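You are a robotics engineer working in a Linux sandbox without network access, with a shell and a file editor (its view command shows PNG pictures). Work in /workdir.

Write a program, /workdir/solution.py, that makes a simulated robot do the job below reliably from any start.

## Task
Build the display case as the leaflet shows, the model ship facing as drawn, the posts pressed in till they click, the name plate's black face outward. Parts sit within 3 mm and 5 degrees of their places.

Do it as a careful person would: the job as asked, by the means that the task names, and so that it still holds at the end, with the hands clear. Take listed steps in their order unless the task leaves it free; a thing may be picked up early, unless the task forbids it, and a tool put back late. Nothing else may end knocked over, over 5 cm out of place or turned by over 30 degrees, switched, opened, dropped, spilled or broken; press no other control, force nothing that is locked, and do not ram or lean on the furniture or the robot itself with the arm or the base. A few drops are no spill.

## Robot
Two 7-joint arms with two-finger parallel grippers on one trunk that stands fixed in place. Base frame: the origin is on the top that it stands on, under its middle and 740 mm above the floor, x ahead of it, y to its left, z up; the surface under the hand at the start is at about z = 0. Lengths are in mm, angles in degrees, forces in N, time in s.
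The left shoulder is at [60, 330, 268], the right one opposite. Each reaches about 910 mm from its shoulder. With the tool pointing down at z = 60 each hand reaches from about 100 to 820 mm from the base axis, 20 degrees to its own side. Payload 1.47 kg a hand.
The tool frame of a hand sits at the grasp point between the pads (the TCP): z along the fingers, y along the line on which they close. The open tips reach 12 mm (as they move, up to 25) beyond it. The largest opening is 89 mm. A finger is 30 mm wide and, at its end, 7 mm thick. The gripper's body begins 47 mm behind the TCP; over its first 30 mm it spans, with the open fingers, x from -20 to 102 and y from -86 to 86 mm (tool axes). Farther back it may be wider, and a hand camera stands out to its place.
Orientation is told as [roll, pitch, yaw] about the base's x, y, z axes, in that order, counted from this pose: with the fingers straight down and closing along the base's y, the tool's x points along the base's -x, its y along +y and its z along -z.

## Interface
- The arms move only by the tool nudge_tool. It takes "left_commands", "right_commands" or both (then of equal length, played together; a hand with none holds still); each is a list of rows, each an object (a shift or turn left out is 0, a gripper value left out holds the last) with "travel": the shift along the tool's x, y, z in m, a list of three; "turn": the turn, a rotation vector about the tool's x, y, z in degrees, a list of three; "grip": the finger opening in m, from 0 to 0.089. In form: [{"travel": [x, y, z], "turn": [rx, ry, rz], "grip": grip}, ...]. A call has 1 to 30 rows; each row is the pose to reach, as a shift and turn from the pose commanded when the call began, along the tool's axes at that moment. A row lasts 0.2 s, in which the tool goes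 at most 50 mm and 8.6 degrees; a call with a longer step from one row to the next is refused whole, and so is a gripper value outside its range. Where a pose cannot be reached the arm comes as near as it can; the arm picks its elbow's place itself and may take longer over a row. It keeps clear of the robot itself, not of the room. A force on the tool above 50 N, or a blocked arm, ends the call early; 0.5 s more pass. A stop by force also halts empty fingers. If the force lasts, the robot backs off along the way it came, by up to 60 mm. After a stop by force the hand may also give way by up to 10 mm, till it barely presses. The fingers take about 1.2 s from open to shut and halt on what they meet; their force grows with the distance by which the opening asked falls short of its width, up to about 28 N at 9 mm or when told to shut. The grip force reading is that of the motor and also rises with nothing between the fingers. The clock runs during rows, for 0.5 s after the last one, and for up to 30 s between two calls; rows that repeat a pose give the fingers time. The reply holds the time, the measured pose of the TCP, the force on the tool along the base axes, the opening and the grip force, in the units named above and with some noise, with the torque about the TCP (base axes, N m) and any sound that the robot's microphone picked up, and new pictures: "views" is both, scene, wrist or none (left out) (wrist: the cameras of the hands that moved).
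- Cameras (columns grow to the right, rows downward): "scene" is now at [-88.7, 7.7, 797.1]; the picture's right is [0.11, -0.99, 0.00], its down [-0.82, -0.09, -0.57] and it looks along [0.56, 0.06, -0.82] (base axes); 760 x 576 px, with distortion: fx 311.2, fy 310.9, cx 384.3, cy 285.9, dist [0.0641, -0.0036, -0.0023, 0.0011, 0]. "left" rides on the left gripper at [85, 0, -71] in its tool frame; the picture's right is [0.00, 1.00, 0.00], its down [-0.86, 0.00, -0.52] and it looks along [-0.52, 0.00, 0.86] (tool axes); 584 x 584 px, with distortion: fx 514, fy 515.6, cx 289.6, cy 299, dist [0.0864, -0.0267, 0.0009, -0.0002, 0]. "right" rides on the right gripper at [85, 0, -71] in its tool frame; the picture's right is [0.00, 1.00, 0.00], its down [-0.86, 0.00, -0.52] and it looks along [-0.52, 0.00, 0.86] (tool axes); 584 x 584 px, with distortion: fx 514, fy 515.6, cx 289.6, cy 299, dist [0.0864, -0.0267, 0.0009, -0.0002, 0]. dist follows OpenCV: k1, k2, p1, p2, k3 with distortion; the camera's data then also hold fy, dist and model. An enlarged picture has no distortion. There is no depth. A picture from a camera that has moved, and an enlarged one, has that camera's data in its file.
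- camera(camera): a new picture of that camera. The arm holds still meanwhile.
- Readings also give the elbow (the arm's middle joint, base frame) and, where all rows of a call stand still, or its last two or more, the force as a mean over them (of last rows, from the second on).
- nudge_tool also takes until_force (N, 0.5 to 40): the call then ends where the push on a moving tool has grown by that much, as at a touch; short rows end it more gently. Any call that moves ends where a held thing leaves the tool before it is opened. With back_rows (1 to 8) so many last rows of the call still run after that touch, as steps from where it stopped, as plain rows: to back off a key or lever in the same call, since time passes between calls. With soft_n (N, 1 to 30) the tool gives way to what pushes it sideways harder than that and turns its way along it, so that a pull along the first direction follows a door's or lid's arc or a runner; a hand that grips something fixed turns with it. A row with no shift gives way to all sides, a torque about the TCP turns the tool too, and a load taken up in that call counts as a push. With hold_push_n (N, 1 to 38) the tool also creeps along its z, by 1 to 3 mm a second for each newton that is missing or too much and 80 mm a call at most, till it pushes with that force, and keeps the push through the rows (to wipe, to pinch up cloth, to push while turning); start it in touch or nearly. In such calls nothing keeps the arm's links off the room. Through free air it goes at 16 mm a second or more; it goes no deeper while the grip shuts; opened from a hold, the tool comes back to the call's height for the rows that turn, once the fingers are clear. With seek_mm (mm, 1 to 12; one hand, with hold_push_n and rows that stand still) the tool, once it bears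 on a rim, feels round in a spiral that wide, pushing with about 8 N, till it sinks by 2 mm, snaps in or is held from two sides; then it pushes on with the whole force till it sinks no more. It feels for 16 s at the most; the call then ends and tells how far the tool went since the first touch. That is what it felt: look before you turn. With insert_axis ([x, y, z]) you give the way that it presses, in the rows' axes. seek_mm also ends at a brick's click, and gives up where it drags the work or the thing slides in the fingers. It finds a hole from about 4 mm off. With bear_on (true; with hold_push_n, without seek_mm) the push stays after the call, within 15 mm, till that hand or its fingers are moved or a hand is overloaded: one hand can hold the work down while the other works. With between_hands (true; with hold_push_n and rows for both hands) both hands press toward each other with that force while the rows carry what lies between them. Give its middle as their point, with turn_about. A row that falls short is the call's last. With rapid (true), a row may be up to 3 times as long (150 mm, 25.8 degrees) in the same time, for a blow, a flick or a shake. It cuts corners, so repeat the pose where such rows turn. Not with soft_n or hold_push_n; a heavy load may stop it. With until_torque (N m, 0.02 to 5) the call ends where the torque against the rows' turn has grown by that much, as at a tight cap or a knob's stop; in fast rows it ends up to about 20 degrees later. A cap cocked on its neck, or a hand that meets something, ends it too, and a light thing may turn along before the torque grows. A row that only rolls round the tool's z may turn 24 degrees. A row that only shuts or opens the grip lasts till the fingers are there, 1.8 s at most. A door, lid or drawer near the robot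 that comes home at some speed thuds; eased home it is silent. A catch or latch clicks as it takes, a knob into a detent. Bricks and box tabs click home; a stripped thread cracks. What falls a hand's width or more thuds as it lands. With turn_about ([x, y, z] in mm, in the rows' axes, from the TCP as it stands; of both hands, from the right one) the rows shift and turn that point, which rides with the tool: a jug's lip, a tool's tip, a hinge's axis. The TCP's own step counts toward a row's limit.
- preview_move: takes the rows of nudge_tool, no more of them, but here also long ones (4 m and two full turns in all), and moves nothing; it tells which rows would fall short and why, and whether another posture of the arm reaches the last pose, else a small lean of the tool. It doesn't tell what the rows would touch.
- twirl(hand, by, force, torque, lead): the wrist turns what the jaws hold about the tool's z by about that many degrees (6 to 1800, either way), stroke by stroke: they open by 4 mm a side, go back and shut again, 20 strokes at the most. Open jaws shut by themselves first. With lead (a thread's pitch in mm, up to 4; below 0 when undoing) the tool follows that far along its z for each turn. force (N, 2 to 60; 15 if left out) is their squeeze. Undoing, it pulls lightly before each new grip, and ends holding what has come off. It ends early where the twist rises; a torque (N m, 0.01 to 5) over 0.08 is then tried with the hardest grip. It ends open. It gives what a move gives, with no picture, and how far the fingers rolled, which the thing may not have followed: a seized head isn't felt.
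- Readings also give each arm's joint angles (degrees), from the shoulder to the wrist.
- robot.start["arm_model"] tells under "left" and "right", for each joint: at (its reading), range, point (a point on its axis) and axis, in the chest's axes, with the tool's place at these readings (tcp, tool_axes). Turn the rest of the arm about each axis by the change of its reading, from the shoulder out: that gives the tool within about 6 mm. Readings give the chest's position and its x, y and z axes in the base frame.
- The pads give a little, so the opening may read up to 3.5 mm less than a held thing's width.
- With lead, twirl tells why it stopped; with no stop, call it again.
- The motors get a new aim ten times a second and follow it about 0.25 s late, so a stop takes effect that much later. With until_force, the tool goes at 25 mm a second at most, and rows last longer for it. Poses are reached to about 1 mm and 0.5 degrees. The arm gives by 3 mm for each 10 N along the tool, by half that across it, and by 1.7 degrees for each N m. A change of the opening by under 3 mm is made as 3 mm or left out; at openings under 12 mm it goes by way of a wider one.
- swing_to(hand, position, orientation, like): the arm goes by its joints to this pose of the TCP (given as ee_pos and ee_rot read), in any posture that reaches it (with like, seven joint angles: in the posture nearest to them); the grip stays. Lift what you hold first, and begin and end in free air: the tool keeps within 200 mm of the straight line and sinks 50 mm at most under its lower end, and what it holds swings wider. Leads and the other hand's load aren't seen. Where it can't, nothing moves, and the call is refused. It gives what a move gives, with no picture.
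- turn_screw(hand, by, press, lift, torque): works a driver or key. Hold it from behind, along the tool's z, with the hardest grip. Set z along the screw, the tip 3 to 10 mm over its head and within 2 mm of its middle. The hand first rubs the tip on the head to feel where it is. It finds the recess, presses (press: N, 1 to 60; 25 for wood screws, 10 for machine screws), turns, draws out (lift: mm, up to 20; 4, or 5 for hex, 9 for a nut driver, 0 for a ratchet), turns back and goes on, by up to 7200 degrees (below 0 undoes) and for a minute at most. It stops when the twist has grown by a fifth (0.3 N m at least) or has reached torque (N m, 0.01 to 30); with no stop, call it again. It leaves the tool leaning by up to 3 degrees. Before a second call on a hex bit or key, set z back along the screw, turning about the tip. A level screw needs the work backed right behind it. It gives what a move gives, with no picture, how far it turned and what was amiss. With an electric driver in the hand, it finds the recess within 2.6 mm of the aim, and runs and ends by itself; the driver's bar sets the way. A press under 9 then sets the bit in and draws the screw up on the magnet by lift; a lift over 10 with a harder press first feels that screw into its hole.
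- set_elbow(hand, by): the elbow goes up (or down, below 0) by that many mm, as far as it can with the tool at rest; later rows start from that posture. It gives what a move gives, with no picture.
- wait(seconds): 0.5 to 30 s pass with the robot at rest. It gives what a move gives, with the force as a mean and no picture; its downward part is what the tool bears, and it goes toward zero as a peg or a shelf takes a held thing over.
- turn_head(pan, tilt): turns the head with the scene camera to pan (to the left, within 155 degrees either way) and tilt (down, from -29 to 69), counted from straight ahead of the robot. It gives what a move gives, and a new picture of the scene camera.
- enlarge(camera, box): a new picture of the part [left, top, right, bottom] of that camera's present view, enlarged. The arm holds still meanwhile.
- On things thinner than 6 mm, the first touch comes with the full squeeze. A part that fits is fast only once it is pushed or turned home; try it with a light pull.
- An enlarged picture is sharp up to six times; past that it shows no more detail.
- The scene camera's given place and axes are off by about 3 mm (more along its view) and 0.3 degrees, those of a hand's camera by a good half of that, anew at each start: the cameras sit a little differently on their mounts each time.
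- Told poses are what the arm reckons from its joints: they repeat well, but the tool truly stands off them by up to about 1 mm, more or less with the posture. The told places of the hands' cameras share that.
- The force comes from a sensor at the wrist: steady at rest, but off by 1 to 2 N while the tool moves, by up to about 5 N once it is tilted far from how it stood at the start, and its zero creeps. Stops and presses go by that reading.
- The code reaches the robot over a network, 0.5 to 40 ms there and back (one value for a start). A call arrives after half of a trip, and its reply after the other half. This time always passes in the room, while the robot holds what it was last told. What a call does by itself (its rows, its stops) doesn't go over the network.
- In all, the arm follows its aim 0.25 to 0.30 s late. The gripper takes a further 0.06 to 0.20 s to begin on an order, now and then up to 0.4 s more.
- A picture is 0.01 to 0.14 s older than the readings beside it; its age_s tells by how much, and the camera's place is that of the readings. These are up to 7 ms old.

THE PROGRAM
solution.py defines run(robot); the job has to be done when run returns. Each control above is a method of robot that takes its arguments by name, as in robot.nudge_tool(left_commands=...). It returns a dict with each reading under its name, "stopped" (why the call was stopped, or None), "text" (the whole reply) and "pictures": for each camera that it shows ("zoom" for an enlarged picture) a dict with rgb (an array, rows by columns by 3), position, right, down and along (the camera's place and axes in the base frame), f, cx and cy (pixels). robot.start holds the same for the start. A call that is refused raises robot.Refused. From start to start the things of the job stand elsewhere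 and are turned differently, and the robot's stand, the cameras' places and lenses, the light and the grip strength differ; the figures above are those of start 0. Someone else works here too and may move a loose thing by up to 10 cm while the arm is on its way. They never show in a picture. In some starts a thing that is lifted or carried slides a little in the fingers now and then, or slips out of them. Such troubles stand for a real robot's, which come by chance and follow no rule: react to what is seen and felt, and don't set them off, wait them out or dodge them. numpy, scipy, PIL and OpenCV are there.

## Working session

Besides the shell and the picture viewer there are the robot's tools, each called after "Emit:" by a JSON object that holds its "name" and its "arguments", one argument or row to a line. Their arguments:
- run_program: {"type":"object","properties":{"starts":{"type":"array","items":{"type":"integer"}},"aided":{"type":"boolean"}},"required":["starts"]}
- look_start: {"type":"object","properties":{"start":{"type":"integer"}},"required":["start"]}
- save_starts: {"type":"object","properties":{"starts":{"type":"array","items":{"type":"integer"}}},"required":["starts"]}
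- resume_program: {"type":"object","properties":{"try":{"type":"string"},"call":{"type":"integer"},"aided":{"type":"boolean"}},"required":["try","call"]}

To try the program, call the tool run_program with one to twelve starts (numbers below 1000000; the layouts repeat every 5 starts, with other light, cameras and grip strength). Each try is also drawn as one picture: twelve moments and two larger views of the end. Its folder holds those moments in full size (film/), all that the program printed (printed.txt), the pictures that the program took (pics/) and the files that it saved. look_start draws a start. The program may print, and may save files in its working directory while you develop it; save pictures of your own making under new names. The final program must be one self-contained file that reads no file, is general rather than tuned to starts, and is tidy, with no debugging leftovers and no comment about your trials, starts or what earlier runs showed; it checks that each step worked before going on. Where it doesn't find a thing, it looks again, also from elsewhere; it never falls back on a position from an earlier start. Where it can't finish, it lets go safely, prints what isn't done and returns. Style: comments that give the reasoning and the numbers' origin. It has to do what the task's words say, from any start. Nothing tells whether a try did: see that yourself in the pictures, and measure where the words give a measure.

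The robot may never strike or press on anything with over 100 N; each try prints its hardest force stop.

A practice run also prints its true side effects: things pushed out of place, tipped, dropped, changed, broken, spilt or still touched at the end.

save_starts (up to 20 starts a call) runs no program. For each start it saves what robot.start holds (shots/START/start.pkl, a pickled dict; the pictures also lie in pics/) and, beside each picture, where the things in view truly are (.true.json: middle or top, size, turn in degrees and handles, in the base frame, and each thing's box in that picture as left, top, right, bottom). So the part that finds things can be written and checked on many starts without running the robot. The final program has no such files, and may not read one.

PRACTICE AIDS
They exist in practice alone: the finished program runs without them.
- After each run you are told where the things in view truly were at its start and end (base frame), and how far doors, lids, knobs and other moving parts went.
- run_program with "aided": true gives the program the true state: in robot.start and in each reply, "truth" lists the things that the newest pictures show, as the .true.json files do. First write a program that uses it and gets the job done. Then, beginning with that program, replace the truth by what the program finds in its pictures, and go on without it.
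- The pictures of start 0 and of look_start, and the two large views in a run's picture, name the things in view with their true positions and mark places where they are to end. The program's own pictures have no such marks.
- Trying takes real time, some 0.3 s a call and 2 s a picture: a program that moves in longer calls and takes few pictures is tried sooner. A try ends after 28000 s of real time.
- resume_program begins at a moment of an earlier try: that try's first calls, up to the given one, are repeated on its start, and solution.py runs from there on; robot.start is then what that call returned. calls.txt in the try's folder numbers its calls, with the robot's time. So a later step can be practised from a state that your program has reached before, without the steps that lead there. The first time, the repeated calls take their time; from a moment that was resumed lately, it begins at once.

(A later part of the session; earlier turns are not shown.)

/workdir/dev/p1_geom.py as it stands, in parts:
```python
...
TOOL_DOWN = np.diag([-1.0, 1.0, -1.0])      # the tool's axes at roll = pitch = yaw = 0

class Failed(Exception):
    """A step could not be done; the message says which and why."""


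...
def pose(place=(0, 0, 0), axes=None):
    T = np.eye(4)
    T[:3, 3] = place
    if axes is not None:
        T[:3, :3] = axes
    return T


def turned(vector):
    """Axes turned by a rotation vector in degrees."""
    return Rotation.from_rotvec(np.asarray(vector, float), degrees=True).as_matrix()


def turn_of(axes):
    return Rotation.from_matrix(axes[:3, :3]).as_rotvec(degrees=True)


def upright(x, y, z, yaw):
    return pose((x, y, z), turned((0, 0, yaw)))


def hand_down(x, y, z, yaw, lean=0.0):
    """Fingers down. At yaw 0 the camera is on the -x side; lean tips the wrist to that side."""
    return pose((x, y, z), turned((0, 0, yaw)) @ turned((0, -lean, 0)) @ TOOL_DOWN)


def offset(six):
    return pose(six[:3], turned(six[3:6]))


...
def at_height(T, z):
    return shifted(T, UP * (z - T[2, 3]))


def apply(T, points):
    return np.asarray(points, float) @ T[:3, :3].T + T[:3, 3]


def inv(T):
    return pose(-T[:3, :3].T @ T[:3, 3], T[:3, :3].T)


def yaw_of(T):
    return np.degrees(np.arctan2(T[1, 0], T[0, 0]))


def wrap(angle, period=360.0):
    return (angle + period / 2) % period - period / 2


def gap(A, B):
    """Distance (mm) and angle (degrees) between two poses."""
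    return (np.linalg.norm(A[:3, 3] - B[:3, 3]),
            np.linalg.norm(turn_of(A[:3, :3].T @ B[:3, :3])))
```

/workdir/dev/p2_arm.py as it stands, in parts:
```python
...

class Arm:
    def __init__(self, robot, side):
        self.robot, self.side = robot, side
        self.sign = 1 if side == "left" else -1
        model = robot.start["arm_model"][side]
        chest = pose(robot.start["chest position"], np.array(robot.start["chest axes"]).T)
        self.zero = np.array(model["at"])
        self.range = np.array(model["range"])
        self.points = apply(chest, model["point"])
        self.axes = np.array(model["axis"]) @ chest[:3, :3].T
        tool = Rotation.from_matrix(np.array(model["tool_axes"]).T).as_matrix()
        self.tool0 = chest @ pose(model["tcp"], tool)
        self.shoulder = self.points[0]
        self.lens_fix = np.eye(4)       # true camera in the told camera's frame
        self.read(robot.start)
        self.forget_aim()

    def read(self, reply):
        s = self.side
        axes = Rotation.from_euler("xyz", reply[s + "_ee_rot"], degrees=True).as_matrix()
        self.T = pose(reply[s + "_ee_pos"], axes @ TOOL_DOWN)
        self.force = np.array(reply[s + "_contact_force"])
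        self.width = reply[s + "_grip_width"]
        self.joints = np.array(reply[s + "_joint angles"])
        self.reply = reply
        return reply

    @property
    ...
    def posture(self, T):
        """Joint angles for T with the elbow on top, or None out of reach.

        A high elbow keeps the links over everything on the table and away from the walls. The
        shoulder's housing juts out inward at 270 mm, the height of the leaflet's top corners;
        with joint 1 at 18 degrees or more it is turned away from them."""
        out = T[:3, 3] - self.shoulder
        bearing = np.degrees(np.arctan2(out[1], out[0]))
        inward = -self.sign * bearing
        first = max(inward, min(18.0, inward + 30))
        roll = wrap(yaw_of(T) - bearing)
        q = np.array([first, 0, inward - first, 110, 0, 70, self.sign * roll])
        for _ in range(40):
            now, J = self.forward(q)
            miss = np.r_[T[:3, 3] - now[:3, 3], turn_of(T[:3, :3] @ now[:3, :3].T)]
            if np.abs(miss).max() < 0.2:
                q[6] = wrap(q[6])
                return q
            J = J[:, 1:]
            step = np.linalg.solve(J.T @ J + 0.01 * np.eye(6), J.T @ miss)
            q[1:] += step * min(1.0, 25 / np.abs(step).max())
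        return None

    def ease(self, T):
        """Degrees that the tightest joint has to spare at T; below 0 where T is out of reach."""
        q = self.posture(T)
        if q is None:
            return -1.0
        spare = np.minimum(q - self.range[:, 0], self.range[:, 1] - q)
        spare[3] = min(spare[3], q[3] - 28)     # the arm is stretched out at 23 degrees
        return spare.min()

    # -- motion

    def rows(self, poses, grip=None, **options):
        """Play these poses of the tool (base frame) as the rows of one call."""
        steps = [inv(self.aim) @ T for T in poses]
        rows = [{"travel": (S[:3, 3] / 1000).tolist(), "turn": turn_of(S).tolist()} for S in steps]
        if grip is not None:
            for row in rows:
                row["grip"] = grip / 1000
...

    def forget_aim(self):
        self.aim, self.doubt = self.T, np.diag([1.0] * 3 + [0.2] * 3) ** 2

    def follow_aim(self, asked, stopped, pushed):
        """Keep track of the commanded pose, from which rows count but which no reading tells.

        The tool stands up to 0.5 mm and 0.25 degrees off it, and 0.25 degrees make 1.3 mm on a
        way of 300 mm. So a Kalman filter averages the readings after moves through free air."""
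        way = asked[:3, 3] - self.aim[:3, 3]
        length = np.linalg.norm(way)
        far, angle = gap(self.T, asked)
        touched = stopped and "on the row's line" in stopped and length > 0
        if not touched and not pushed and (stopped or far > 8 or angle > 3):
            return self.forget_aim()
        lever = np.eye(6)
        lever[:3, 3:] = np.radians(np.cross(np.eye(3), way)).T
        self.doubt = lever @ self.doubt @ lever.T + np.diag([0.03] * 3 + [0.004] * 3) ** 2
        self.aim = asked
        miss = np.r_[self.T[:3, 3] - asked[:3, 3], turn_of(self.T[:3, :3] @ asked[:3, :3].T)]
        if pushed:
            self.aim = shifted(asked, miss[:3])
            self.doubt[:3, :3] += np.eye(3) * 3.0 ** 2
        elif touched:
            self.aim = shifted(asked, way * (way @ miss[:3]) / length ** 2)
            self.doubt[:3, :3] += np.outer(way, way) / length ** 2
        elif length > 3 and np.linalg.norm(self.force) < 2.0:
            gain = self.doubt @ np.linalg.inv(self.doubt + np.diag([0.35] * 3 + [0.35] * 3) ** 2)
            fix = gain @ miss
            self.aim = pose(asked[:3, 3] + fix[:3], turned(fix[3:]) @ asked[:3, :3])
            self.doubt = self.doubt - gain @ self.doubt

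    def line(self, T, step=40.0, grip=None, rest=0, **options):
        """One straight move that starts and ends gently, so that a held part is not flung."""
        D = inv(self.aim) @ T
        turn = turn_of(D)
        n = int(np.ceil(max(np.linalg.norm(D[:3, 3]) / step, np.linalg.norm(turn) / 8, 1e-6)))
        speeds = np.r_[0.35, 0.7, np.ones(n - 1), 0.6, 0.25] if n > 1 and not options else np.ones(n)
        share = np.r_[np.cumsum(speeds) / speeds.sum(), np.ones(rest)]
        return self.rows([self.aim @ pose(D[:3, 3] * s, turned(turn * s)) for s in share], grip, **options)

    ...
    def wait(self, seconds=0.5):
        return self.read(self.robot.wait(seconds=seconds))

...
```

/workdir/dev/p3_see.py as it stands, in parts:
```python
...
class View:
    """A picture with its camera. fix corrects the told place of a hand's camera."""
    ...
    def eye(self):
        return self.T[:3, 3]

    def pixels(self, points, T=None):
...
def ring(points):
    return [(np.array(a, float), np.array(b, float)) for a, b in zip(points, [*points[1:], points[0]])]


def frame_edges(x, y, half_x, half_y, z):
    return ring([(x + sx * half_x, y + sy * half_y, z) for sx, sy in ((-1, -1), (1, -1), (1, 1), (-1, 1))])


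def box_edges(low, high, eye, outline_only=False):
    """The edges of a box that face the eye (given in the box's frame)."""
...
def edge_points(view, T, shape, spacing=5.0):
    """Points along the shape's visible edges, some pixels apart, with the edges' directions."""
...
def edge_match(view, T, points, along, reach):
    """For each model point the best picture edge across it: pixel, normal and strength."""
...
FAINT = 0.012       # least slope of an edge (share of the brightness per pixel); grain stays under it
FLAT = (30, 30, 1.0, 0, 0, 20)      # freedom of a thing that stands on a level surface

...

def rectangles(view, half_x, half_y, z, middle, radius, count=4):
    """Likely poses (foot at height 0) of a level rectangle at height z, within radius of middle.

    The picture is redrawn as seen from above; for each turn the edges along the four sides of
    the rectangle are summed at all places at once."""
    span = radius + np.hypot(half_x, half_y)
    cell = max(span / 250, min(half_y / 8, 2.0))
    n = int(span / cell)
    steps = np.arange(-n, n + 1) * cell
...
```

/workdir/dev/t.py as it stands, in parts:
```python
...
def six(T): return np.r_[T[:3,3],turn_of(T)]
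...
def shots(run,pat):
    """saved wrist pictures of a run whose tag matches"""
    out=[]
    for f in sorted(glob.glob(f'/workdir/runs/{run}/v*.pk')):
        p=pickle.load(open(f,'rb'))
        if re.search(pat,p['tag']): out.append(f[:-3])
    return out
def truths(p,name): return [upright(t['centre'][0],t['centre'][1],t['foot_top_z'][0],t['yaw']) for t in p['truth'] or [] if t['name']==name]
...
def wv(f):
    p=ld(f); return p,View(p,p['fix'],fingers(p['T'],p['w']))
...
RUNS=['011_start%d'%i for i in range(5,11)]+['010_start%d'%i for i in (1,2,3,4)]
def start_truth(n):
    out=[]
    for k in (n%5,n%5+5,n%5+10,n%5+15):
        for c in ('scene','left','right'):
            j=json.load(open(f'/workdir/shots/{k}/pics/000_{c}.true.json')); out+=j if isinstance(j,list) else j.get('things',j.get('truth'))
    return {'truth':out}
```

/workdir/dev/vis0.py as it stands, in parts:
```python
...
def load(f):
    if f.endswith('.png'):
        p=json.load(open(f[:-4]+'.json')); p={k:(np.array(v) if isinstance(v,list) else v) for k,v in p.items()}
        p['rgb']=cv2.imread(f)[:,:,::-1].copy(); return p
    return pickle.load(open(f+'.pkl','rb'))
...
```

View /tmp/m.png

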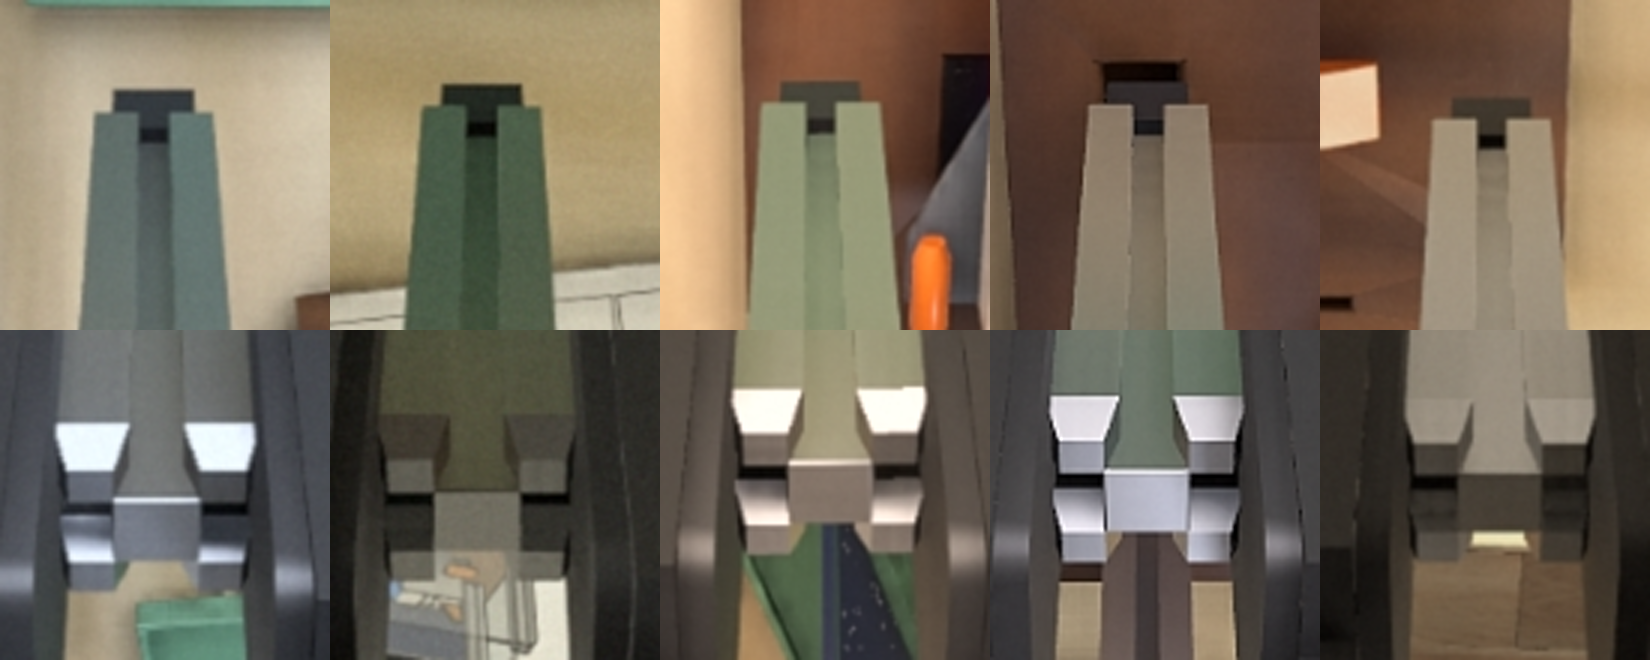

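```bash
cd /workdir; for s in 5 6 7 8 9 10; do grep -E '^# (insert|short|SEEK|pressed)|snap' runs/011_start$s/log.txt | sed -E 's/^[0-9].*snap.*/SNAP/; s/# insert ([a-z]+ [a-z]+).*/| \1/; s/# //; s/short //; s/pressed /p/; s/corner //; s/model //; s/ pane//; s/(SEEK [-0-9]+\..).*/\1/' | tr '\n' ' '; echo; done; dev/lg runs/011_start9 'seek_mm' 700 | head -2
cat > /tmp/a.py <<'E'
exec(open('/workdir/dev/t.py').read())
class R: start=pickle.load(open('/workdir/shots/2/start.pkl','rb'))
L,Rr=Arm(R,'left'),Arm(R,'right')
g=pose((0,-4,11.4))@hand_down(0,0,0,90,15)@pose((0,0,-21))
for n in range(5):
    t=start_truth(n); P=truths(t,'plinth')[0]; N=truths(t,'name plate')[0]
    for A in (L,Rr):
        out=[]
        for G in (N@g,P@upright(0,-56,14,0)@g):
            out+=[round(A.ease(G@pose((0,0,-b)))) for b in (0,100,160)]+[round(A.ease(at_height(G,200))),'|']
        print(n,A.side,*out)
E
python3 /tmp/a.py
```

```text
| ship -0.9 | post 2.2 2.2 2.0 SEEK -1.5 -1.7 p10 -1.7 p14 -2.0 SNAP p18 -4.4 | post 1.2 p10 1.0 p14 0.6 SNAP p18 -3.1 | post 0.9 p10 0.9 p14 0.2 SNAP p18 -4.2 | post 1.9 p10 1.6 p14 1.3 SNAP p18 -0.8 | star backdrop 3.3 3.3 3.3 SEEK 2.4 2.5 | narrow -0.1 | narrow 90.6 90.0 -0.1 | wide 2.5 2.5 2.5 SEEK 2.3 2.3 | case lid -1.2 | name plate 7.9 0.1 
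| ship 3.8 0.5 | post 10.2 9.8 1.2 p10 1.2 p14 1.0 SNAP p18 0.1 | post 1.1 p10 1.0 p14 0.9 SNAP p18 -0.2 | post 1.2 p10 0.9 p14 0.5 SNAP p18 -0.3 | post 10.5 1.2 p10 1.0 p14 0.7 SNAP p18 -0.1 | star backdrop 0.1 | narrow 6.3 6.3 6.3 SEEK 6.2 6.1 
| ship -0.7 | post 0.8 p10 0.6 p14 0.5 SNAP p18 -0.5 | post 1.0 p10 1.0 p14 0.6 SNAP p18 -0.4 | post 0.8 p10 0.5 p14 0.3 SNAP p18 -0.7 | post 1.2 p10 1.0 p14 0.8 SNAP p18 -0.3 | star backdrop 0.1 | narrow 0.2 | narrow 0.2 | wide 0.1 | case lid -1.3 
| ship -0.8 | post 9.8 1.2 p10 0.8 p14 0.5 SNAP p18 -0.2 | post 9.9 1.0 p10 1.0 p14 0.6 SNAP p18 -0.9 | post 1.2 p10 0.9 p14 0.8 SNAP p18 -0.5 | post 1.0 p10 1.0 SNAP p14 -0.6 | star backdrop 91.6 -0.1 | narrow -0.0 | narrow -0.1 | wide -0.1 | case lid -0.9 | name plate -0.2 
| ship 5.0 5.0 5.0 SEEK -0.9 -1.0 | post 1.6 p10 1.1 p14 1.0 SNAP p18 0.0 | post 9.6 1.2 p10 0.9 p14 0.8 SNAP p18 -0.2 | post 3.1 3.1 2.9 SEEK 0.3 0.2 p10 0.3 p14 0.2 SNAP p18 -0.9 | post 1.6 p10 1.3 p14 1.1 SNAP p18 0.1 | star backdrop -0.1 | narrow 6.8 6.8 6.8 SEEK 6.3 6.4 
| ship -1.2 | post 1.0 p10 0.8 p14 0.6 SNAP p18 -0.6 | post 1.2 p10 1.1 p14 0.7 SNAP p18 -0.1 | post 0.9 p10 0.9 p14 0.8 SNAP p18 -0.3 | post 1.0 p10 0.8 p14 0.4 SNAP p18 -0.8 | star backdrop -0.0 | narrow 90.7 0.0 | narrow -0.0 | wide 0.0 | case lid -1.2 | name plate 0.0 
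44 l {'hold_push_n': 10,'seek_mm': 4,'insert_axis': [0.003532085359488878,0.005320704893271707,0.9999796070282893]} n=5 [0.0,0.0,0.0] | p=[385.8,-2.4,74.2] r=[-0.3,-0.2,92.9] F=[-0.4,0.1,1.5] w=16.0 gf=27.8 stopped in row 5 (left hand): it sank and bears again,or is held from two sides; the commanded pose is now the measured one ['the left tool went since the first touch: [-1.8,-1.8,-6.0]']
146 l {'hold_push_n': 10,'seek_mm': 4,'insert_axis': [4.183974951684128e-05,8.457549065595693e-05,0.999999995548211]} n=5 [0.0,0.0,0.0] | p=[432.5,-66.5,117.6] r=[0.3,0.1,93.3] F=[-2.8,0.3,7.6] w=14.0 gf=28.1  ['the left tool went since the first touch: [0.5,-0.1,-2.6]']
0 left -1 -1 -1 -1 | 68 57 46 58 |
0 right 75 67 57 69 | 62 49 36 51 |
1 left 69 73 64 74 | 75 67 57 69 |
1 right 42 47 53 50 | 46 41 33 35 |
2 left 34 10 -1 15 | 76 64 53 66 |
2 right 72 60 49 61 | 46 34 18 34 |
3 left -1 -1 -1 -1 | 73 70 61 71 |
3 right 75 67 57 69 | 64 51 40 53 |
4 left -1 -1 -1 -1 | 75 65 56 66 |
4 right 73 69 59 70 | 75 64 55 66 |
```

```bash
cd /workdir; python3 - <<'E'
s=open('dev/p1_geom.py').read()
s=s.replace('''class Failed(Exception):
    """A step could not be done; the message says which and why."""
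''','''class Mishap(Exception):
    """A step went wrong; the message says how. It may be tried again."""
''')
s=s.replace('''def apply(T, points):''','''def backed(T, by):
    """The tool's pose drawn back along its fingers."""
    return T @ pose((0, 0, -by))


def raised(T, z):
    """The tool's pose drawn back along its fingers till it is at height z or more."""
    return backed(T, max(z - T[2, 3], 0) / -T[2, 2])


def apply(T, points):''')
open('dev/p1_geom.py','w').write(s)

s=open('dev/p2_arm.py').read()
s=s.replace("        self.read(robot.start)\n","        self.calibrated = False\n        self.clicks = 0\n        self.read(robot.start)\n")
s=s.replace("        self.reply = reply\n        return reply\n","        self.clicks += bool(re.search(r\"heard:.*(snap|click)\", reply.get(\"text\", \"\")))\n")
s=s.replace("        self.force = np.array","        self.force = np.array")
a=s.index("    # -- motion")
b=s.index("    def forget_aim"); c=s.index("    def line(self")
s=s[:a]+'''    def bearing(self, T):
        """The direction from the shoulder to T, seen from above."""
        out = T[:3, 3] - self.shoulder
        return np.degrees(np.arctan2(out[1], out[0]))

    # -- motion

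    def rows(self, poses, grip=None, **options):
        """Play these poses of the tool (base frame) as the rows of one call; tells why it stopped."""
        steps = [inv(self.aim) @ T for T in poses]
        rows = [{"travel": (S[:3, 3] / 1000).tolist(), "turn": turn_of(S).tolist()} for S in steps]
        if grip is not None:
            for row in rows:
                row["grip"] = grip / 1000
        reply = self.robot.nudge_tool(**{self.side + "_commands": rows}, **options)
        self.read(reply)
        self.follow_aim(poses[-1], reply["stopped"], "hold_push_n" in options)
        return reply["stopped"]

'''+s[b:c]+'''    def along_line(self, T, shares):
        D = inv(self.aim) @ T
        return [self.aim @ pose(D[:3, 3] * s, turned(turn_of(D) * s)) for s in shares]

    def rows_needed(self, T, step):
        far, angle = gap(self.aim, T)
        return int(np.ceil(max(far / step, angle / 8, 1e-6)))       # a row may turn 8.6 degrees

    def line(self, T, step=40.0):
        """One straight move that starts and ends gently, so that a held part is not flung."""
        n = self.rows_needed(T, step)
        speeds = np.r_[0.35, 0.7, np.ones(n - 1), 0.6, 0.25] if n > 1 else np.ones(1)
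        stopped = self.rows(self.along_line(T, np.cumsum(speeds) / speeds.sum()))
        if stopped or gap(self.T, T)[0] > 6:
            raise Mishap(stopped or f"the {self.side} hand fell short of {np.round(T[:3, 3])}")

    def touch(self, T, force):
        """Go slowly toward T till the tool meets that force (N); tells whether it did."""
        n = min(self.rows_needed(T, 5.0), 30)
        stopped = self.rows(self.along_line(T, np.arange(1, n + 1) / n), until_force=force)
        if stopped and TOUCHED not in stopped:
            raise Mishap(stopped)
        return bool(stopped)

    def press(self, force, seek=None):
        """Push straight down with that force; with seek (mm), feel round for a hole first."""
        options = {"seek_mm": seek, "insert_axis": (-self.aim[2, :3]).tolist()} if seek else {}
        self.rows([self.aim] * 4, hold_push_n=force, **options)

    def grip(self, width):
        self.rows([self.aim], width)

    def go(self, T, step=40.0):
        """A straight move of any length; the wrist turns the way that joint 7 has room for."""
        start, q = self.aim, self.posture(T)
        if q is None:
            raise Mishap(f"the {self.side} hand cannot reach {np.round(T[:3, 3])}")
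        if max(gap(start, T)) < 0.1:
            return
        about = self.sign * (q[6] - self.joints[6]) + wrap(self.bearing(T) - self.bearing(start))
        spin = about + wrap(yaw_of(T) - yaw_of(start) - about)
        lean = turn_of(start[:3, :3].T @ turned((0, 0, -spin)) @ T[:3, :3])
        way = T[:3, 3] - start[:3, 3]
        legs = int(np.ceil(max(np.linalg.norm(way) / step / 22, abs(spin) / 150, 1e-6)))    # 30 rows a call
        for s in np.arange(1, legs + 1) / legs:
            axes = turned((0, 0, spin * s)) @ start[:3, :3] @ turned(lean * s)
            self.line(pose(start[:3, 3] + way * s, axes), step)

    def swing(self, T):
        """Take the empty hand to T by the joints, which also sets a drifted elbow right again."""
        q = self.posture(T)
        if q is None:
            return self.go(T)
        angles = Rotation.from_matrix(T[:3, :3] @ TOOL_DOWN).as_euler("xyz", degrees=True)
        try:
            self.read(self.robot.swing_to(hand=self.side, position=T[:3, 3].tolist(),
                                          orientation=angles.tolist(), like=q.tolist()))
        except self.robot.Refused:
            return self.go(T)
        self.forget_aim()

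    def look(self):
        """A picture of the hand's camera, once the arm has settled."""
        self.read(self.robot.wait(seconds=0.8))
        picture = self.robot.camera(camera=self.side)["pictures"][self.side]
        return View(picture, self.lens_fix, fingers(self.T, self.width))

'''
s=s.replace('''"on the row's line" in stopped''','TOUCHED in stopped')
s=s.replace("class Arm:\n",'''TOUCHED = "on the row's line"        # the reply's words for a call that until_force has ended


class Arm:
''')
s=s.replace('''        out = T[:3, 3] - self.shoulder
        bearing = np.degrees(np.arctan2(out[1], out[0]))
        inward''','''        bearing = self.bearing(T)
        inward''')
open('dev/p2_arm.py','w').write(s)

s=open('dev/p3_see.py').read()
a=s.index("FLAT = ("); b=s.index("def rectangles")
s=s[:a]+'''

def fit(views, T, shape, freedom, reaches=(5, 3, 2, 1.5), pivot=np.eye(4), lens=(0,) * 6):
    """Shift and turn T till the shape's edges lie on those in the pictures.

    freedom and lens are the expected sizes of the six corrections to the thing (in the frame
    pivot, which is given in the thing's) and to the camera's mount; reaches are the pixels to
    search in each round. Gives the pose, its support from 0 to 1, and the mount's correction."""
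    sigma = np.array([*freedom, *lens], float)
    free, x = np.flatnonzero(sigma), np.zeros(12)

    def placed(x):
        return T @ pivot @ offset(x[:6]) @ inv(pivot)

    def misses(x):
        return np.concatenate([
            ((view.pixels(apply(placed(x), points), view.T @ offset(x[6:])) - uv) * normal).sum(1)
            for view, points, uv, normal, _ in matches])

    for reach in reaches:
        matches = []
        for view in views:
            moved = copy.copy(view)
            moved.T = view.T @ offset(x[6:])
            points, along = edge_points(moved, placed(x), shape)
            if len(points):
                matches.append((view, points, *edge_match(moved, placed(x), points, along, reach)))
        if sum(len(m[1]) for m in matches) < 12:
            return T, 0.0, np.eye(4)
        strength = np.concatenate([m[4] for m in matches])
        miss = misses(x)
        J = np.array([(misses(x + 0.01 * np.eye(12)[k]) - miss) / 0.01 for k in free]).T
        step = np.zeros(len(free))
        for scale in np.array([1.0, 0.6, 0.35, 0.25, 0.25]) * reach:
            # Neighbouring points err alike, so each counts as if good to 1.5 px only.
            weight = np.minimum(strength / (4 * FAINT), 1) / (1 + ((miss + J @ step) / scale) ** 2) / 1.5 ** 2
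            step = -np.linalg.solve(J.T @ (J * weight[:, None]) + np.diag(sigma[free] ** -2.0),
                                    J.T @ (weight * miss) + x[free] / sigma[free] ** 2)
        x[free] += step
    # The support is the share of points borne out, taken for the way of shifting that has least:
    # a thing that was pushed lengthwise still has its long edges in place.
    borne = (np.abs(miss + J @ step) < 0.9) * np.clip((strength - FAINT) / (2 * FAINT), 0, 1)
    ways = J[:, :2] / (np.linalg.norm(J[:, :2], axis=1, keepdims=True) + 1e-9)
    shares = np.linalg.solve(ways.T @ ways + 2 * np.eye(2), ways.T @ (ways * borne[:, None]))
    return placed(x), np.linalg.eigvals(shares).real.min(), offset(x[6:])


'''+s[b:]
open('dev/p3_see.py','w').write(s)
E
cat > dev/p4_parts.py <<'E'
# ---------------------------------------------------------------- the kit
# Sizes are in mm, measured on the kit's parts in pictures from several sides. Each thing's frame
# lies in the middle of its foot, x along its length. A shape takes the eye's place in that frame
# and gives the edges to be seen from there and the boxes of the thing that may hide them.

def boxed(half_x, half_y, low, high, x=0.0, y=0.0):
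    return (x - half_x, y - half_y, low), (x + half_x, y + half_y, high)


def chain(*points):
    return ring(points)[:-1]


def crosswise(half_y, *profile):
    """Edges along y at these (x, z)."""
    return [chain((x, -half_y, z), (x, half_y, z))[0] for x, z in profile]


HOLES = [(-62, 49), (62, 49), (-62, -35), (62, -35)]        # in the plinth, whose front is at -y
POST_RACK = boxed(86, 12, 5, 20, y=112)
PANE_RACKS = [boxed(half, 7, 5, top, y=y) for y, half, top in
              ((85, 64.5, 21), (42, 64.5, 21), (-1, 44.5, 21), (-44, 44.5, 21), (-87, 36, 15))]


def block(box):
    return lambda eye: (box_edges(*box, eye, outline_only=True), [])


def plinth_shape(eye):
    return box_edges(*boxed(80, 67, 0, 22), eye), []


def plinth_marks(eye):
    """The slot and the holes, which tell the plinth's front from its back."""
    holes = [edge for x, y in HOLES for edge in frame_edges(x, y, 5.5, 5.5, 22)]
    return frame_edges(0, -56, 31, 2.3, 22) + holes, []


def rack_shape(racks):
    return lambda eye: ([edge for rack in racks for edge in box_edges(*rack, eye)], racks)


def tray_shape(half_x, half_y, racks):
    rim = block(boxed(half_x, half_y, 0, 9))
    return lambda eye: (rim(eye)[0] + rack_shape(racks)(eye)[0], racks)


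def ship_shape(eye):
    """The ship's nose points along x."""
    edges = crosswise(8, (-32, 48.1), (16, 48.1), (25.6, 37.5), (40.1, 30.7)) + crosswise(14, (-32, 28.9))
    edges += frame_edges(0, 0, 16, 16, 4.5) + (crosswise(14, (-32, 26)) if eye[0] < -32 else [])
    for s in (-1, 1):
        y = 8 * s
        edges += chain((-32, y, 28.9), (-32, y, 48.1), (16, y, 48.1), (25.6, y, 37.5), (40.1, y, 30.7))
        edges += chain((-15, 24 * s, 27.8), (16, y, 27.8))          # the wing
        aside = np.cross((1, 0, 0), eye - (0, 19.3 * s, 32.5))      # a round engine's outline shifts with the eye
        for by in (4 * aside / np.linalg.norm(aside), -4 * aside / np.linalg.norm(aside)):
            edges += chain(by + (-32, 19.3 * s, 32.5), by + (-20, 19.3 * s, 32.5))
    hull = [boxed(24, 8, 26, 48, x=-8), boxed(4.8, 8, 28, 37.5, x=20.8), boxed(12, 8, 27, 30.5, x=28),
            boxed(5, 2, 47, 60, x=-28)]
    wings = [boxed(8.5, 24, 26, 28, x=-23.5), boxed(5, 21, 26, 28, x=-10), boxed(6, 15, 26, 28, x=1)]
    return edges, hull + wings


def post_shape(eye):
    """A square peg, a grooved shaft, and a top of four bevelled prongs round a core."""
    shaft = boxed(7, 7, 12, 101)
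    edges = frame_edges(0, 0, 3, 3, 104) + frame_edges(0, 0, 7, 7, 12) + frame_edges(0, 0, 4.8, 4.8, 0.4)
    edges += [(a, b) for a, b in box_edges(*shaft, eye, outline_only=True) if a[2] != b[2]]
    for x in (-1, 1):
        for y in (-1, 1):
            edges += chain((3 * x, 5.8 * y, 104), (5.8 * x, 5.8 * y, 104), (5.8 * x, 3 * y, 104))
            edges += chain((2 * x, 7 * y, 101), (7 * x, 7 * y, 101), (7 * x, 2 * y, 101))
    return edges, [shaft, boxed(5, 5, 0, 13), boxed(5.8, 5.8, 100, 104)]


def fingers(T, width):
    """Boxes round the two fingers. Their tips swing forward as they close, by 13 mm in all."""
    tip = np.interp(width, (25, 40, 62, 70, 89), (25.1, 24.3, 20.7, 18.7, 12.6))
    return [(T, *boxed(15.5, thick / 2, -100, tip - back, y=side * (width / 2 + thick / 2 + 0.5)))
            for side in (-1, 1) for thick, back in ((8, -1), (17, 19), (60, 50))]


class Thing:
    """Something on the table. Its pose is kept relative to what holds it, if anything does.

    top is a level rectangle to find it by (half sizes, x of its middle, height), marks a shape
    that tells its front from its back, and give how far (mm) the height of its foot is in doubt."""

    def __init__(self, name, shape, top=None, marks=None, give=0.5):
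        self.name, self.shape, self.top, self.marks, self.give = name, shape, top, marks, give
        self.holder, self.local = None, None

    @property
    def T(self):
        return self.local if self.holder is None else self.holder.T @ self.local


class Part(Thing):
    """A part of the case.

    grasps are tool poses in its frame and width its size between the fingers; seats are its equally
    good poses in the plinth's frame, which it enters by depth mm; solids are boxes round it."""

    def __init__(self, name, shape, solids, grasps, width, seats, depth, home=(None, None), **found_by):
        super().__init__(name, shape, **found_by)
        self.solids, self.grasps, self.width, self.seats, self.depth = solids, grasps, width, seats, depth
        self.home = self.holder, self.local = home
        self.opening = min(width + 20, 72)
        # Carried at this height, its foot is 25 mm over the posts, and the open fingers clear the lid's knob.
        self.clear = max(140 + grasps[0][2, 3], 195)


def make_kit():
    """The plinth, the two trays, and the parts in the leaflet's order."""
    plinth = Thing("plinth", plinth_shape, (80, 67, 0, 22), plinth_marks, give=0)
    post_tray = Thing("post tray", tray_shape(110, 140, [POST_RACK]), (110, 140, 0, 9), rack_shape([POST_RACK]))
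    pane_tray = Thing("pane tray", tray_shape(100, 125, PANE_RACKS), (100, 125, 0, 9), rack_shape(PANE_RACKS))

    # The closed fingers reach 25 mm past the TCP. Each grip is as deep as the part allows, so
    # that it can slide a little and still be held.
    def from_above(x, z, yaws):
        return [hand_down(x, 0, z, yaw) for yaw in yaws]

    def post(x, hole):
        return Part("post", post_shape, [boxed(7, 7, 0, 104)], from_above(0, 101, (0, 90, 180, 270)), 14,
                    [upright(*hole, 10, yaw) for yaw in (0, 90, 180, 270)], 12, (post_tray, pose((x, 112, 8))))

    def pane(name, half, rack_y, x, y, yaw, clear=True):
        box = boxed(half, 1.5, 0, 90)
        return Part(name, None if clear else block(box), [] if clear else [box], from_above(0, 85, (0, 180)), 3,
                    [upright(x, y, 22, yaw + turn) for turn in (0, 180)], 92, (pane_tray, pose((0, rack_y, 8))))

    ship = Part("ship", ship_shape, [boxed(40, 24, 24, 38), boxed(34, 8, 24, 60), boxed(16, 16, 0, 24)],
                from_above(3, 56, (0, 180)), 16, [upright(0, 7, 16, 0)], 6, top=(24, 8, -8, 48), give=2)
    rim = ([boxed(73, 2.5, 0, 9, y=y) for y in (-50.5, 50.5)] + [boxed(2.5, 53, 0, 9, x=x) for x in (-70.5, 70.5)])
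    lid = Part("lid", block(boxed(73, 53, 0, 9)), rim + [boxed(11, 11, 9, 30)], from_above(0, 38, (90, 270, 0, 180)),
               22, [upright(0, 7, 107, yaw) for yaw in (0, 180)], 7, top=(73, 53, 0, 9), give=2)
    # The plate is taken by its ends, with the wrist leaning 15 degrees to the black face's side (-y):
    # that keeps the gripper's body 10 mm off the lid and the fingertips 7 mm off the front pane.
    plate_box = boxed(30, 1.5, 0, 24)
    plate = Part("name plate", block(plate_box), [plate_box], [backed(hand_down(0, -4, 11.4, 90, 15), 21)], 60,
                 [upright(0, -56, 14, 0)], 8, (pane_tray, pose((0, -87, 8))))
    parts = [ship, *map(post, (-72, -24, 24, 72), HOLES),
             pane("star backdrop", 58.5, 85, 0, 49, 0, clear=False),
             pane("narrow pane", 38.5, -1, 62, 7, 90), pane("narrow pane", 38.5, -44, -62, 7, 90),
             pane("wide pane", 58.5, 42, 0, -35, 0), lid, plate]
    return plinth, post_tray, pane_tray, parts


E
cat > /tmp/a.py <<'E'
exec(open('/workdir/dev/t.py').read())
plinth,post_tray,pane_tray,parts=make_kit()
PAD=pose((0,0,10))
def inhand(v,hand,H,part,fr):
    return fit([v],hand@H,part.shape,fr,(6,4,2.5,1.5,1.5),pivot=inv(H)@PAD)
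for name,part,g,pat,fr in (('post',parts[1],hand_down(0,0,107,180),'(gripped|carry|hover) corner',(.7,.5,2,.3,1.5,.3)),('ship',parts[0],hand_down(3,0,58.4,0),'(gripped|carry|hover) model',(.7,.5,2,.3,2,.3))):
  for r in RUNS[:6]:
    out=[]
    for f in shots(r,pat)[:(16 if name=='post' else 4)]:
        p,v=wv(f); H=inv(g)
        T,s,_=inhand(v,p['T'],H,part,fr); d=six(inv(PAD)@inv(p['T'])@T@g@PAD); foot=(inv(p['T'])@T)[:3,3]-H[:3,3]
        out.append('%.1f,%.1f,%.1f/%.1f(%.2f)'%(*foot,d[4],s))
    for k in range(0,len(out),4): print(name,r[9:],'  '.join(out[k:k+4]))
E
python3 /tmp/a.py
```

```text
post 5 1.2,-0.2,-0.9/1.0(0.70)  -0.7,-0.3,0.6/-0.3(0.78)  -0.7,-0.4,0.5/-0.3(0.80)  -0.6,-0.7,0.4/-0.1(0.77)
post 5 0.2,-0.3,-0.8/-0.0(0.70)  -0.1,-0.3,-0.5/-0.1(0.79)  0.1,0.0,-0.9/0.1(0.74)  0.1,-0.5,-0.7/0.1(0.75)
post 5 1.8,-0.1,-0.7/1.2(0.67)  -0.1,-0.3,-0.9/0.1(0.75)  -0.5,0.4,-1.5/-0.1(0.65)  -0.3,0.3,-1.2/-0.1(0.60)
post 5 1.5,-0.0,-0.4/1.1(0.60)  -0.5,-0.3,-1.2/0.0(0.82)  -0.2,0.5,0.1/0.1(0.69)  -0.3,0.4,-0.1/0.2(0.68)
post 6 2.1,0.8,-0.7/1.4(0.70)  -0.1,0.2,-0.6/0.1(0.68)  0.1,0.6,-0.6/0.1(0.79)  -0.2,0.2,-0.5/-0.0(0.67)
post 6 2.2,-0.2,-0.8/1.3(0.60)  0.2,0.1,-0.7/0.1(0.69)  0.5,-0.1,-0.4/0.2(0.67)  0.5,0.0,-0.8/0.2(0.72)
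post 6 0.5,1.1,-0.6/0.5(0.66)  -0.7,0.8,-0.9/-0.2(0.77)  -0.7,0.8,-0.9/-0.2(0.65)  -0.4,0.7,-0.7/-0.1(0.69)
post 6 1.7,0.1,-1.3/1.1(0.59)  -1.8,0.3,0.5/-1.0(0.38)  -0.4,0.5,-1.6/-0.2(0.73)  -0.4,0.7,-1.6/-0.1(0.72)
post 7 0.4,-0.9,0.8/0.1(0.44)  0.8,-1.2,0.8/0.2(0.81)  0.5,-1.3,0.4/0.0(0.69)  0.5,-1.0,0.2/0.1(0.79)
post 7 0.9,-1.0,1.0/0.4(0.46)  1.4,-0.9,1.2/0.4(0.60)  1.2,-1.0,0.9/0.3(0.70)  1.2,-1.1,0.8/0.3(0.69)
post 7 0.4,-0.9,1.5/0.0(0.40)  1.5,-1.2,1.1/0.5(0.76)  1.1,-1.5,0.6/0.3(0.79)  1.1,-1.2,0.9/0.4(0.72)
post 7 -0.1,-1.0,0.5/-0.3(0.55)  1.3,-1.0,0.8/0.4(0.67)  0.2,0.1,-0.0/0.0(0.71)  0.3,0.3,0.5/0.1(0.65)
post 8 -0.4,-0.6,-0.1/-0.2(0.64)  0.7,-0.6,-0.3/0.4(0.69)  -0.2,-1.1,-1.4/0.1(0.76)  -0.2,-1.0,-1.1/0.1(0.79)
post 8 -0.8,-0.4,0.4/-0.6(0.63)  0.1,-0.2,-0.1/0.0(0.68)  0.3,1.0,-0.2/0.0(0.74)  -0.1,0.9,-0.0/-0.1(0.77)
post 8 0.2,-0.2,-0.6/0.1(0.54)  0.2,-0.6,-0.3/0.2(0.68)  0.2,-0.3,-0.6/0.1(0.70)  0.1,-0.2,-0.4/0.0(0.69)
post 8 -0.7,0.1,0.4/-0.5(0.61)  0.9,-0.2,0.3/0.4(0.78)  0.8,-0.2,0.5/0.3(0.71)  1.0,0.2,0.9/0.4(0.74)
post 9 1.5,-0.5,0.3/0.8(0.47)  -0.1,-0.2,0.4/-0.1(0.72)  -0.5,-0.4,0.2/-0.2(0.73)  -0.7,-0.3,0.0/-0.2(0.70)
post 9 1.9,-0.3,-0.0/1.2(0.51)  -0.7,-0.2,-0.2/-0.4(0.63)  -0.9,0.1,-0.1/-0.5(0.73)  -1.0,0.4,-0.7/-0.6(0.74)
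post 9 -0.6,-0.5,-0.3/-0.2(0.40)  -0.4,-0.4,-0.4/-0.2(0.63)  -0.9,-0.1,0.3/-0.4(0.68)  -0.5,0.1,0.5/-0.3(0.59)
post 9 -0.5,-0.6,-0.1/-0.2(0.54)  -0.3,-0.5,-0.4/-0.2(0.69)  -1.3,0.1,-0.6/-0.5(0.73)  -0.8,-0.0,-0.2/-0.3(0.75)
post 10 0.2,-0.8,-0.2/0.0(0.39)  0.3,-0.8,-0.1/0.1(0.71)  -0.1,-1.0,-0.6/0.0(0.73)  -0.0,-0.7,-0.3/0.1(0.67)
post 10 1.1,-0.1,-0.5/0.6(0.35)  0.8,-0.2,-0.7/0.4(0.73)  0.6,0.2,-0.7/0.4(0.77)  1.0,0.1,-0.6/0.6(0.75)
post 10 -0.9,-0.5,-1.1/-0.4(0.49)  0.1,-0.9,-1.0/0.1(0.75)  -0.2,-0.7,-1.4/-0.0(0.69)  -0.2,-0.6,-1.6/-0.0(0.80)
post 10 2.4,-0.1,-0.9/1.6(0.54)  0.4,-0.1,0.5/0.3(0.26)  -2.7,0.3,0.8/-1.4(0.40)  -1.1,-0.1,-0.9/-0.4(0.65)
ship 5 -0.8,0.2,-0.4/-0.6(0.74)  -0.6,0.4,-0.4/-0.7(0.68)  -0.4,0.1,-0.7/-0.5(0.68)  -0.1,0.2,-0.6/-0.3(0.54)
ship 6 0.3,0.4,-0.9/-0.6(0.68)  -1.2,0.3,0.1/-2.7(0.64)  -0.9,0.3,-0.1/-2.5(0.55)  -0.8,0.4,-0.3/-2.8(0.64)
ship 7 -0.7,-0.3,1.0/-0.9(0.10)  -1.5,-0.7,2.3/-0.7(0.26)  0.2,-0.1,1.1/-0.2(0.20)  -0.2,-0.4,1.6/-0.7(0.22)
ship 8 -0.3,-0.2,0.7/1.7(0.58)  -1.3,-0.5,-0.3/-0.7(0.70)  -1.5,-0.6,-0.4/-0.8(0.69)  -0.3,-0.6,1.4/1.5(0.67)
ship 9 -0.6,0.5,-0.2/-0.2(0.59)  -0.7,0.1,-0.3/-0.4(0.69)  -0.7,0.1,-0.0/-0.4(0.69)  -0.2,0.4,-0.5/-0.1(0.57)
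ship 10 0.1,-0.2,-0.6/-0.2(0.68)  0.5,-0.0,-1.0/-0.2(0.69)  0.1,-0.1,-0.6/-0.2(0.71)  0.7,-0.1,0.4/1.5(0.62)
```

```bash
cd /workdir; cat > /tmp/a.py <<'E'
exec(open('/workdir/dev/t.py').read())
for r,sl in (('011_start8',slice(0,8)),('011_start7',slice(12,16))):
  for f in shots(r,'(gripped|carry|hover) corner')[sl]:
    p,v=wv(f); C=inv(p['T'])@v.told; g=v.rgb.mean(-1)
    def ed(row,a,b):
        d=np.abs(np.gradient(np.log(g[row-3:row+4].mean(0)+20)))[a:b]; k=d.argmax(); return a+k+(.5*(d[k+1]-d[k-1])/(2*d[k]-d[k+1]-d[k-1]) if 0<k<len(d)-1 else 0)
    print(f[-4:],six(C),'post cols %.1f %.1f'%(ed(262,255,282),ed(262,297,325)),'finger cols %.1f %.1f'%(ed(372,215,243),ed(372,335,365)),six(p['fix'])[:3])
E
python3 /tmp/a.py; dev/lg runs/011_start7 'caled'
```

```text
v058 [ 85.66  -0.26 -69.9  -24.27 -24.41  87.65] post cols 266.9 309.3 finger cols 224.5 353.8 [ 0.46  1.23 -2.27]
v062 [ 85.56  -0.25 -70.1  -24.3  -24.42  87.63] post cols 267.3 309.4 finger cols 224.6 353.7 [ 0.46  1.23 -2.27]
v065 [ 84.81  -0.63 -70.35 -24.33 -24.53  87.59] post cols 267.5 316.2 finger cols 224.0 353.7 [ 0.46  1.23 -2.27]
v068 [ 84.7   -0.54 -69.95 -24.34 -24.54  87.6 ] post cols 267.2 309.3 finger cols 224.6 353.7 [ 0.46  1.23 -2.27]
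v091 [ 85.86  -0.39 -69.9  -24.31 -24.42  87.62] post cols 268.1 310.3 finger cols 224.5 353.8 [ 0.46  1.23 -2.27]
v095 [ 85.53  -0.34 -70.25 -24.35 -24.4   87.64] post cols 268.3 310.1 finger cols 224.4 353.7 [ 0.46  1.23 -2.27]
v098 [ 85.46   0.66 -70.3  -24.38 -24.3   87.72] post cols 268.1 310.4 finger cols 224.3 353.9 [ 0.46  1.23 -2.27]
v101 [ 84.96   0.61 -69.8  -24.37 -24.32  87.73] post cols 268.0 310.3 finger cols 224.3 354.3 [ 0.46  1.23 -2.27]
v153 [ 85.38  -0.39 -70.15 -24.39 -24.41  87.49] post cols 257.9 297.0 finger cols 228.3 356.8 [-1.01  0.37 -3.83]
v157 [ 85.68  -0.45 -70.05 -24.37 -24.42  87.58] post cols 269.8 297.0 finger cols 228.9 356.8 [-1.01  0.37 -3.83]
v161 [ 84.69   0.32 -70.2  -24.44 -24.36  87.58] post cols 270.3 312.2 finger cols 229.2 356.3 [-1.01  0.37 -3.83]
v164 [ 84.71   0.42 -69.9  -24.43 -24.33  87.57] post cols 270.5 311.3 finger cols 229.2 356.7 [-1.01  0.37 -3.83]
# caled [445.04,122.04,-0.01,-0.0,0.01,73.84] 0.8235294117647058 [-1.01,0.37,-3.83,0.06,0.05,0.04]
# caled [447.23,120.87,0.0,0.01,-0.01,73.67] 0.604221635883905 [-1.02,0.88,1.8,-0.09,-0.08,-0.04]
```

```bash
cd /workdir; cat > /tmp/a.py <<'E'
exec(open('/workdir/dev/t.py').read())
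r='011_start8'
fs=shots(r,'.')
for f in fs[:3]+fs[3:60:3]:
    p=pickle.load(open(f+'.pk','rb')); C=p['position']-apply(p['T'],(85,0,-71))
    print(f[-4:],p['T'][:3,3].round(0),'yaw %4.0f'%yaw_of(p['T']),'base',C,'tool',p['T'][:3,:3].T@C)
d=pickle.load(open('shots/8/start.pkl','rb')); print({k:v for k,v in d['pictures']['left'].items() if k!='rgb'}); print([k for k in d])
E
python3 /tmp/a.py
```

```text
v011 [409.  36. 190.] yaw -150 base [ 0.58  0.34 -0.8 ] tool [-0.67  0.    0.8 ]
v014 [407.  36. 190.] yaw  -40 base [ 0.8   0.45 -0.85] tool [ 0.32 -0.86  0.85]
v017 [408.  36. 190.] yaw   70 base [ 0.3   0.54 -1.1 ] tool [0.62 0.09 1.1 ]
v022 [546. 266. 240.] yaw  -91 base [ 0.41  0.35 -0.8 ] tool [-0.35 -0.41  0.79]
v033 [545. 264. 250.] yaw  -91 base [ 0.6   0.25 -1.15] tool [-0.27 -0.59  1.15]
v046 [401.  39. 240.] yaw  -84 base [ 0.42 -0.08 -1.24] tool [ 0.11 -0.41  1.25]
v058 [341. 192. 115.] yaw   -1 base [ 0.67  0.24 -1.1 ] tool [ 0.66 -0.26  1.1 ]
v068 [367. -30. 134.] yaw  -84 base [ 0.5   0.36 -1.05] tool [-0.3  -0.54  1.05]
v087 [342. 239. 160.] yaw   -1 base [ 0.47  0.57 -1.  ] tool [ 0.45 -0.58  1.  ]
v098 [354.  94. 255.] yaw   96 base [ 0.61  0.53 -0.7 ] tool [0.46 0.66 0.7 ]
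v117 [342. 288. 240.] yaw   -1 base [ 0.71  0.41 -0.9 ] tool [ 0.7  -0.42  0.9 ]
v128 [341. 288. 251.] yaw   -1 base [ 0.42  0.51 -1.1 ] tool [ 0.41 -0.51  1.1 ]
v144 [451. -21. 240.] yaw    6 base [ 0.33  0.53 -1.  ] tool [ 0.39 -0.49  1.  ]
v156 [342. 336. 116.] yaw   -1 base [ 0.39  0.38 -0.95] tool [ 0.39 -0.39  0.95]
v166 [437. 102. 135.] yaw    6 base [ 0.8  0.2 -1. ] tool [ 0.82 -0.11  1.  ]
v183 [408.  36. 189.] yaw   47 base [-0.03 -1.   -0.35] tool [-0.74  0.67  0.36]
v194 [ 361. -204.  147.] yaw  -92 base [-0.21 -1.06 -0.25] tool [1.07 0.17 0.25]
v206 [360.  30. 255.] yaw   97 base [-0.28 -0.97 -0.75] tool [-0.93 -0.39  0.74]
v222 [ 447. -207.  240.] yaw  -92 base [-0.09 -1.21 -0.6 ] tool [1.21 0.05 0.6 ]
v233 [ 447. -207.  250.] yaw  -92 base [-0.17 -1.   -0.4 ] tool [1.   0.14 0.4 ]
v247 [395.  96. 240.] yaw    7 base [ 0.09 -1.29 -0.65] tool [-0.05  1.29  0.66]
v259 [ 490. -209.  103.] yaw  -92 base [-0.06 -0.85 -0.5 ] tool [0.85 0.03 0.5 ]
{'position': array([299.7, 258.5, 362.1]), 'right': array([0., 1., 0.]), 'down': array([ 0.86, -0.  ,  0.52]), 'along': array([ 0.52,  0.  , -0.86]), 'f': 514.0, 'cx': 289.6, 'cy': 299.0, 'fy': 515.6, 'dist': array([ 0.09, -0.03,  0.  , -0.  ,  0.  ]), 'model': 'radial', 'age_s': 0.041}
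['stopped', 'text', 't', 'left_ee_pos', 'left_ee_rot', 'left_contact_force', 'left_torque', 'left_grip_width', 'left_grip_force', 'left_joint angles', 'left_elbow', 'right_ee_pos', 'right_ee_rot', 'right_contact_force', 'right_torque', 'right_grip_width', 'right_grip_force', 'right_joint angles', 'right_elbow', 'chest position', 'chest axes', 'head pan, tilt', 'pictures', 'arm_model']
```

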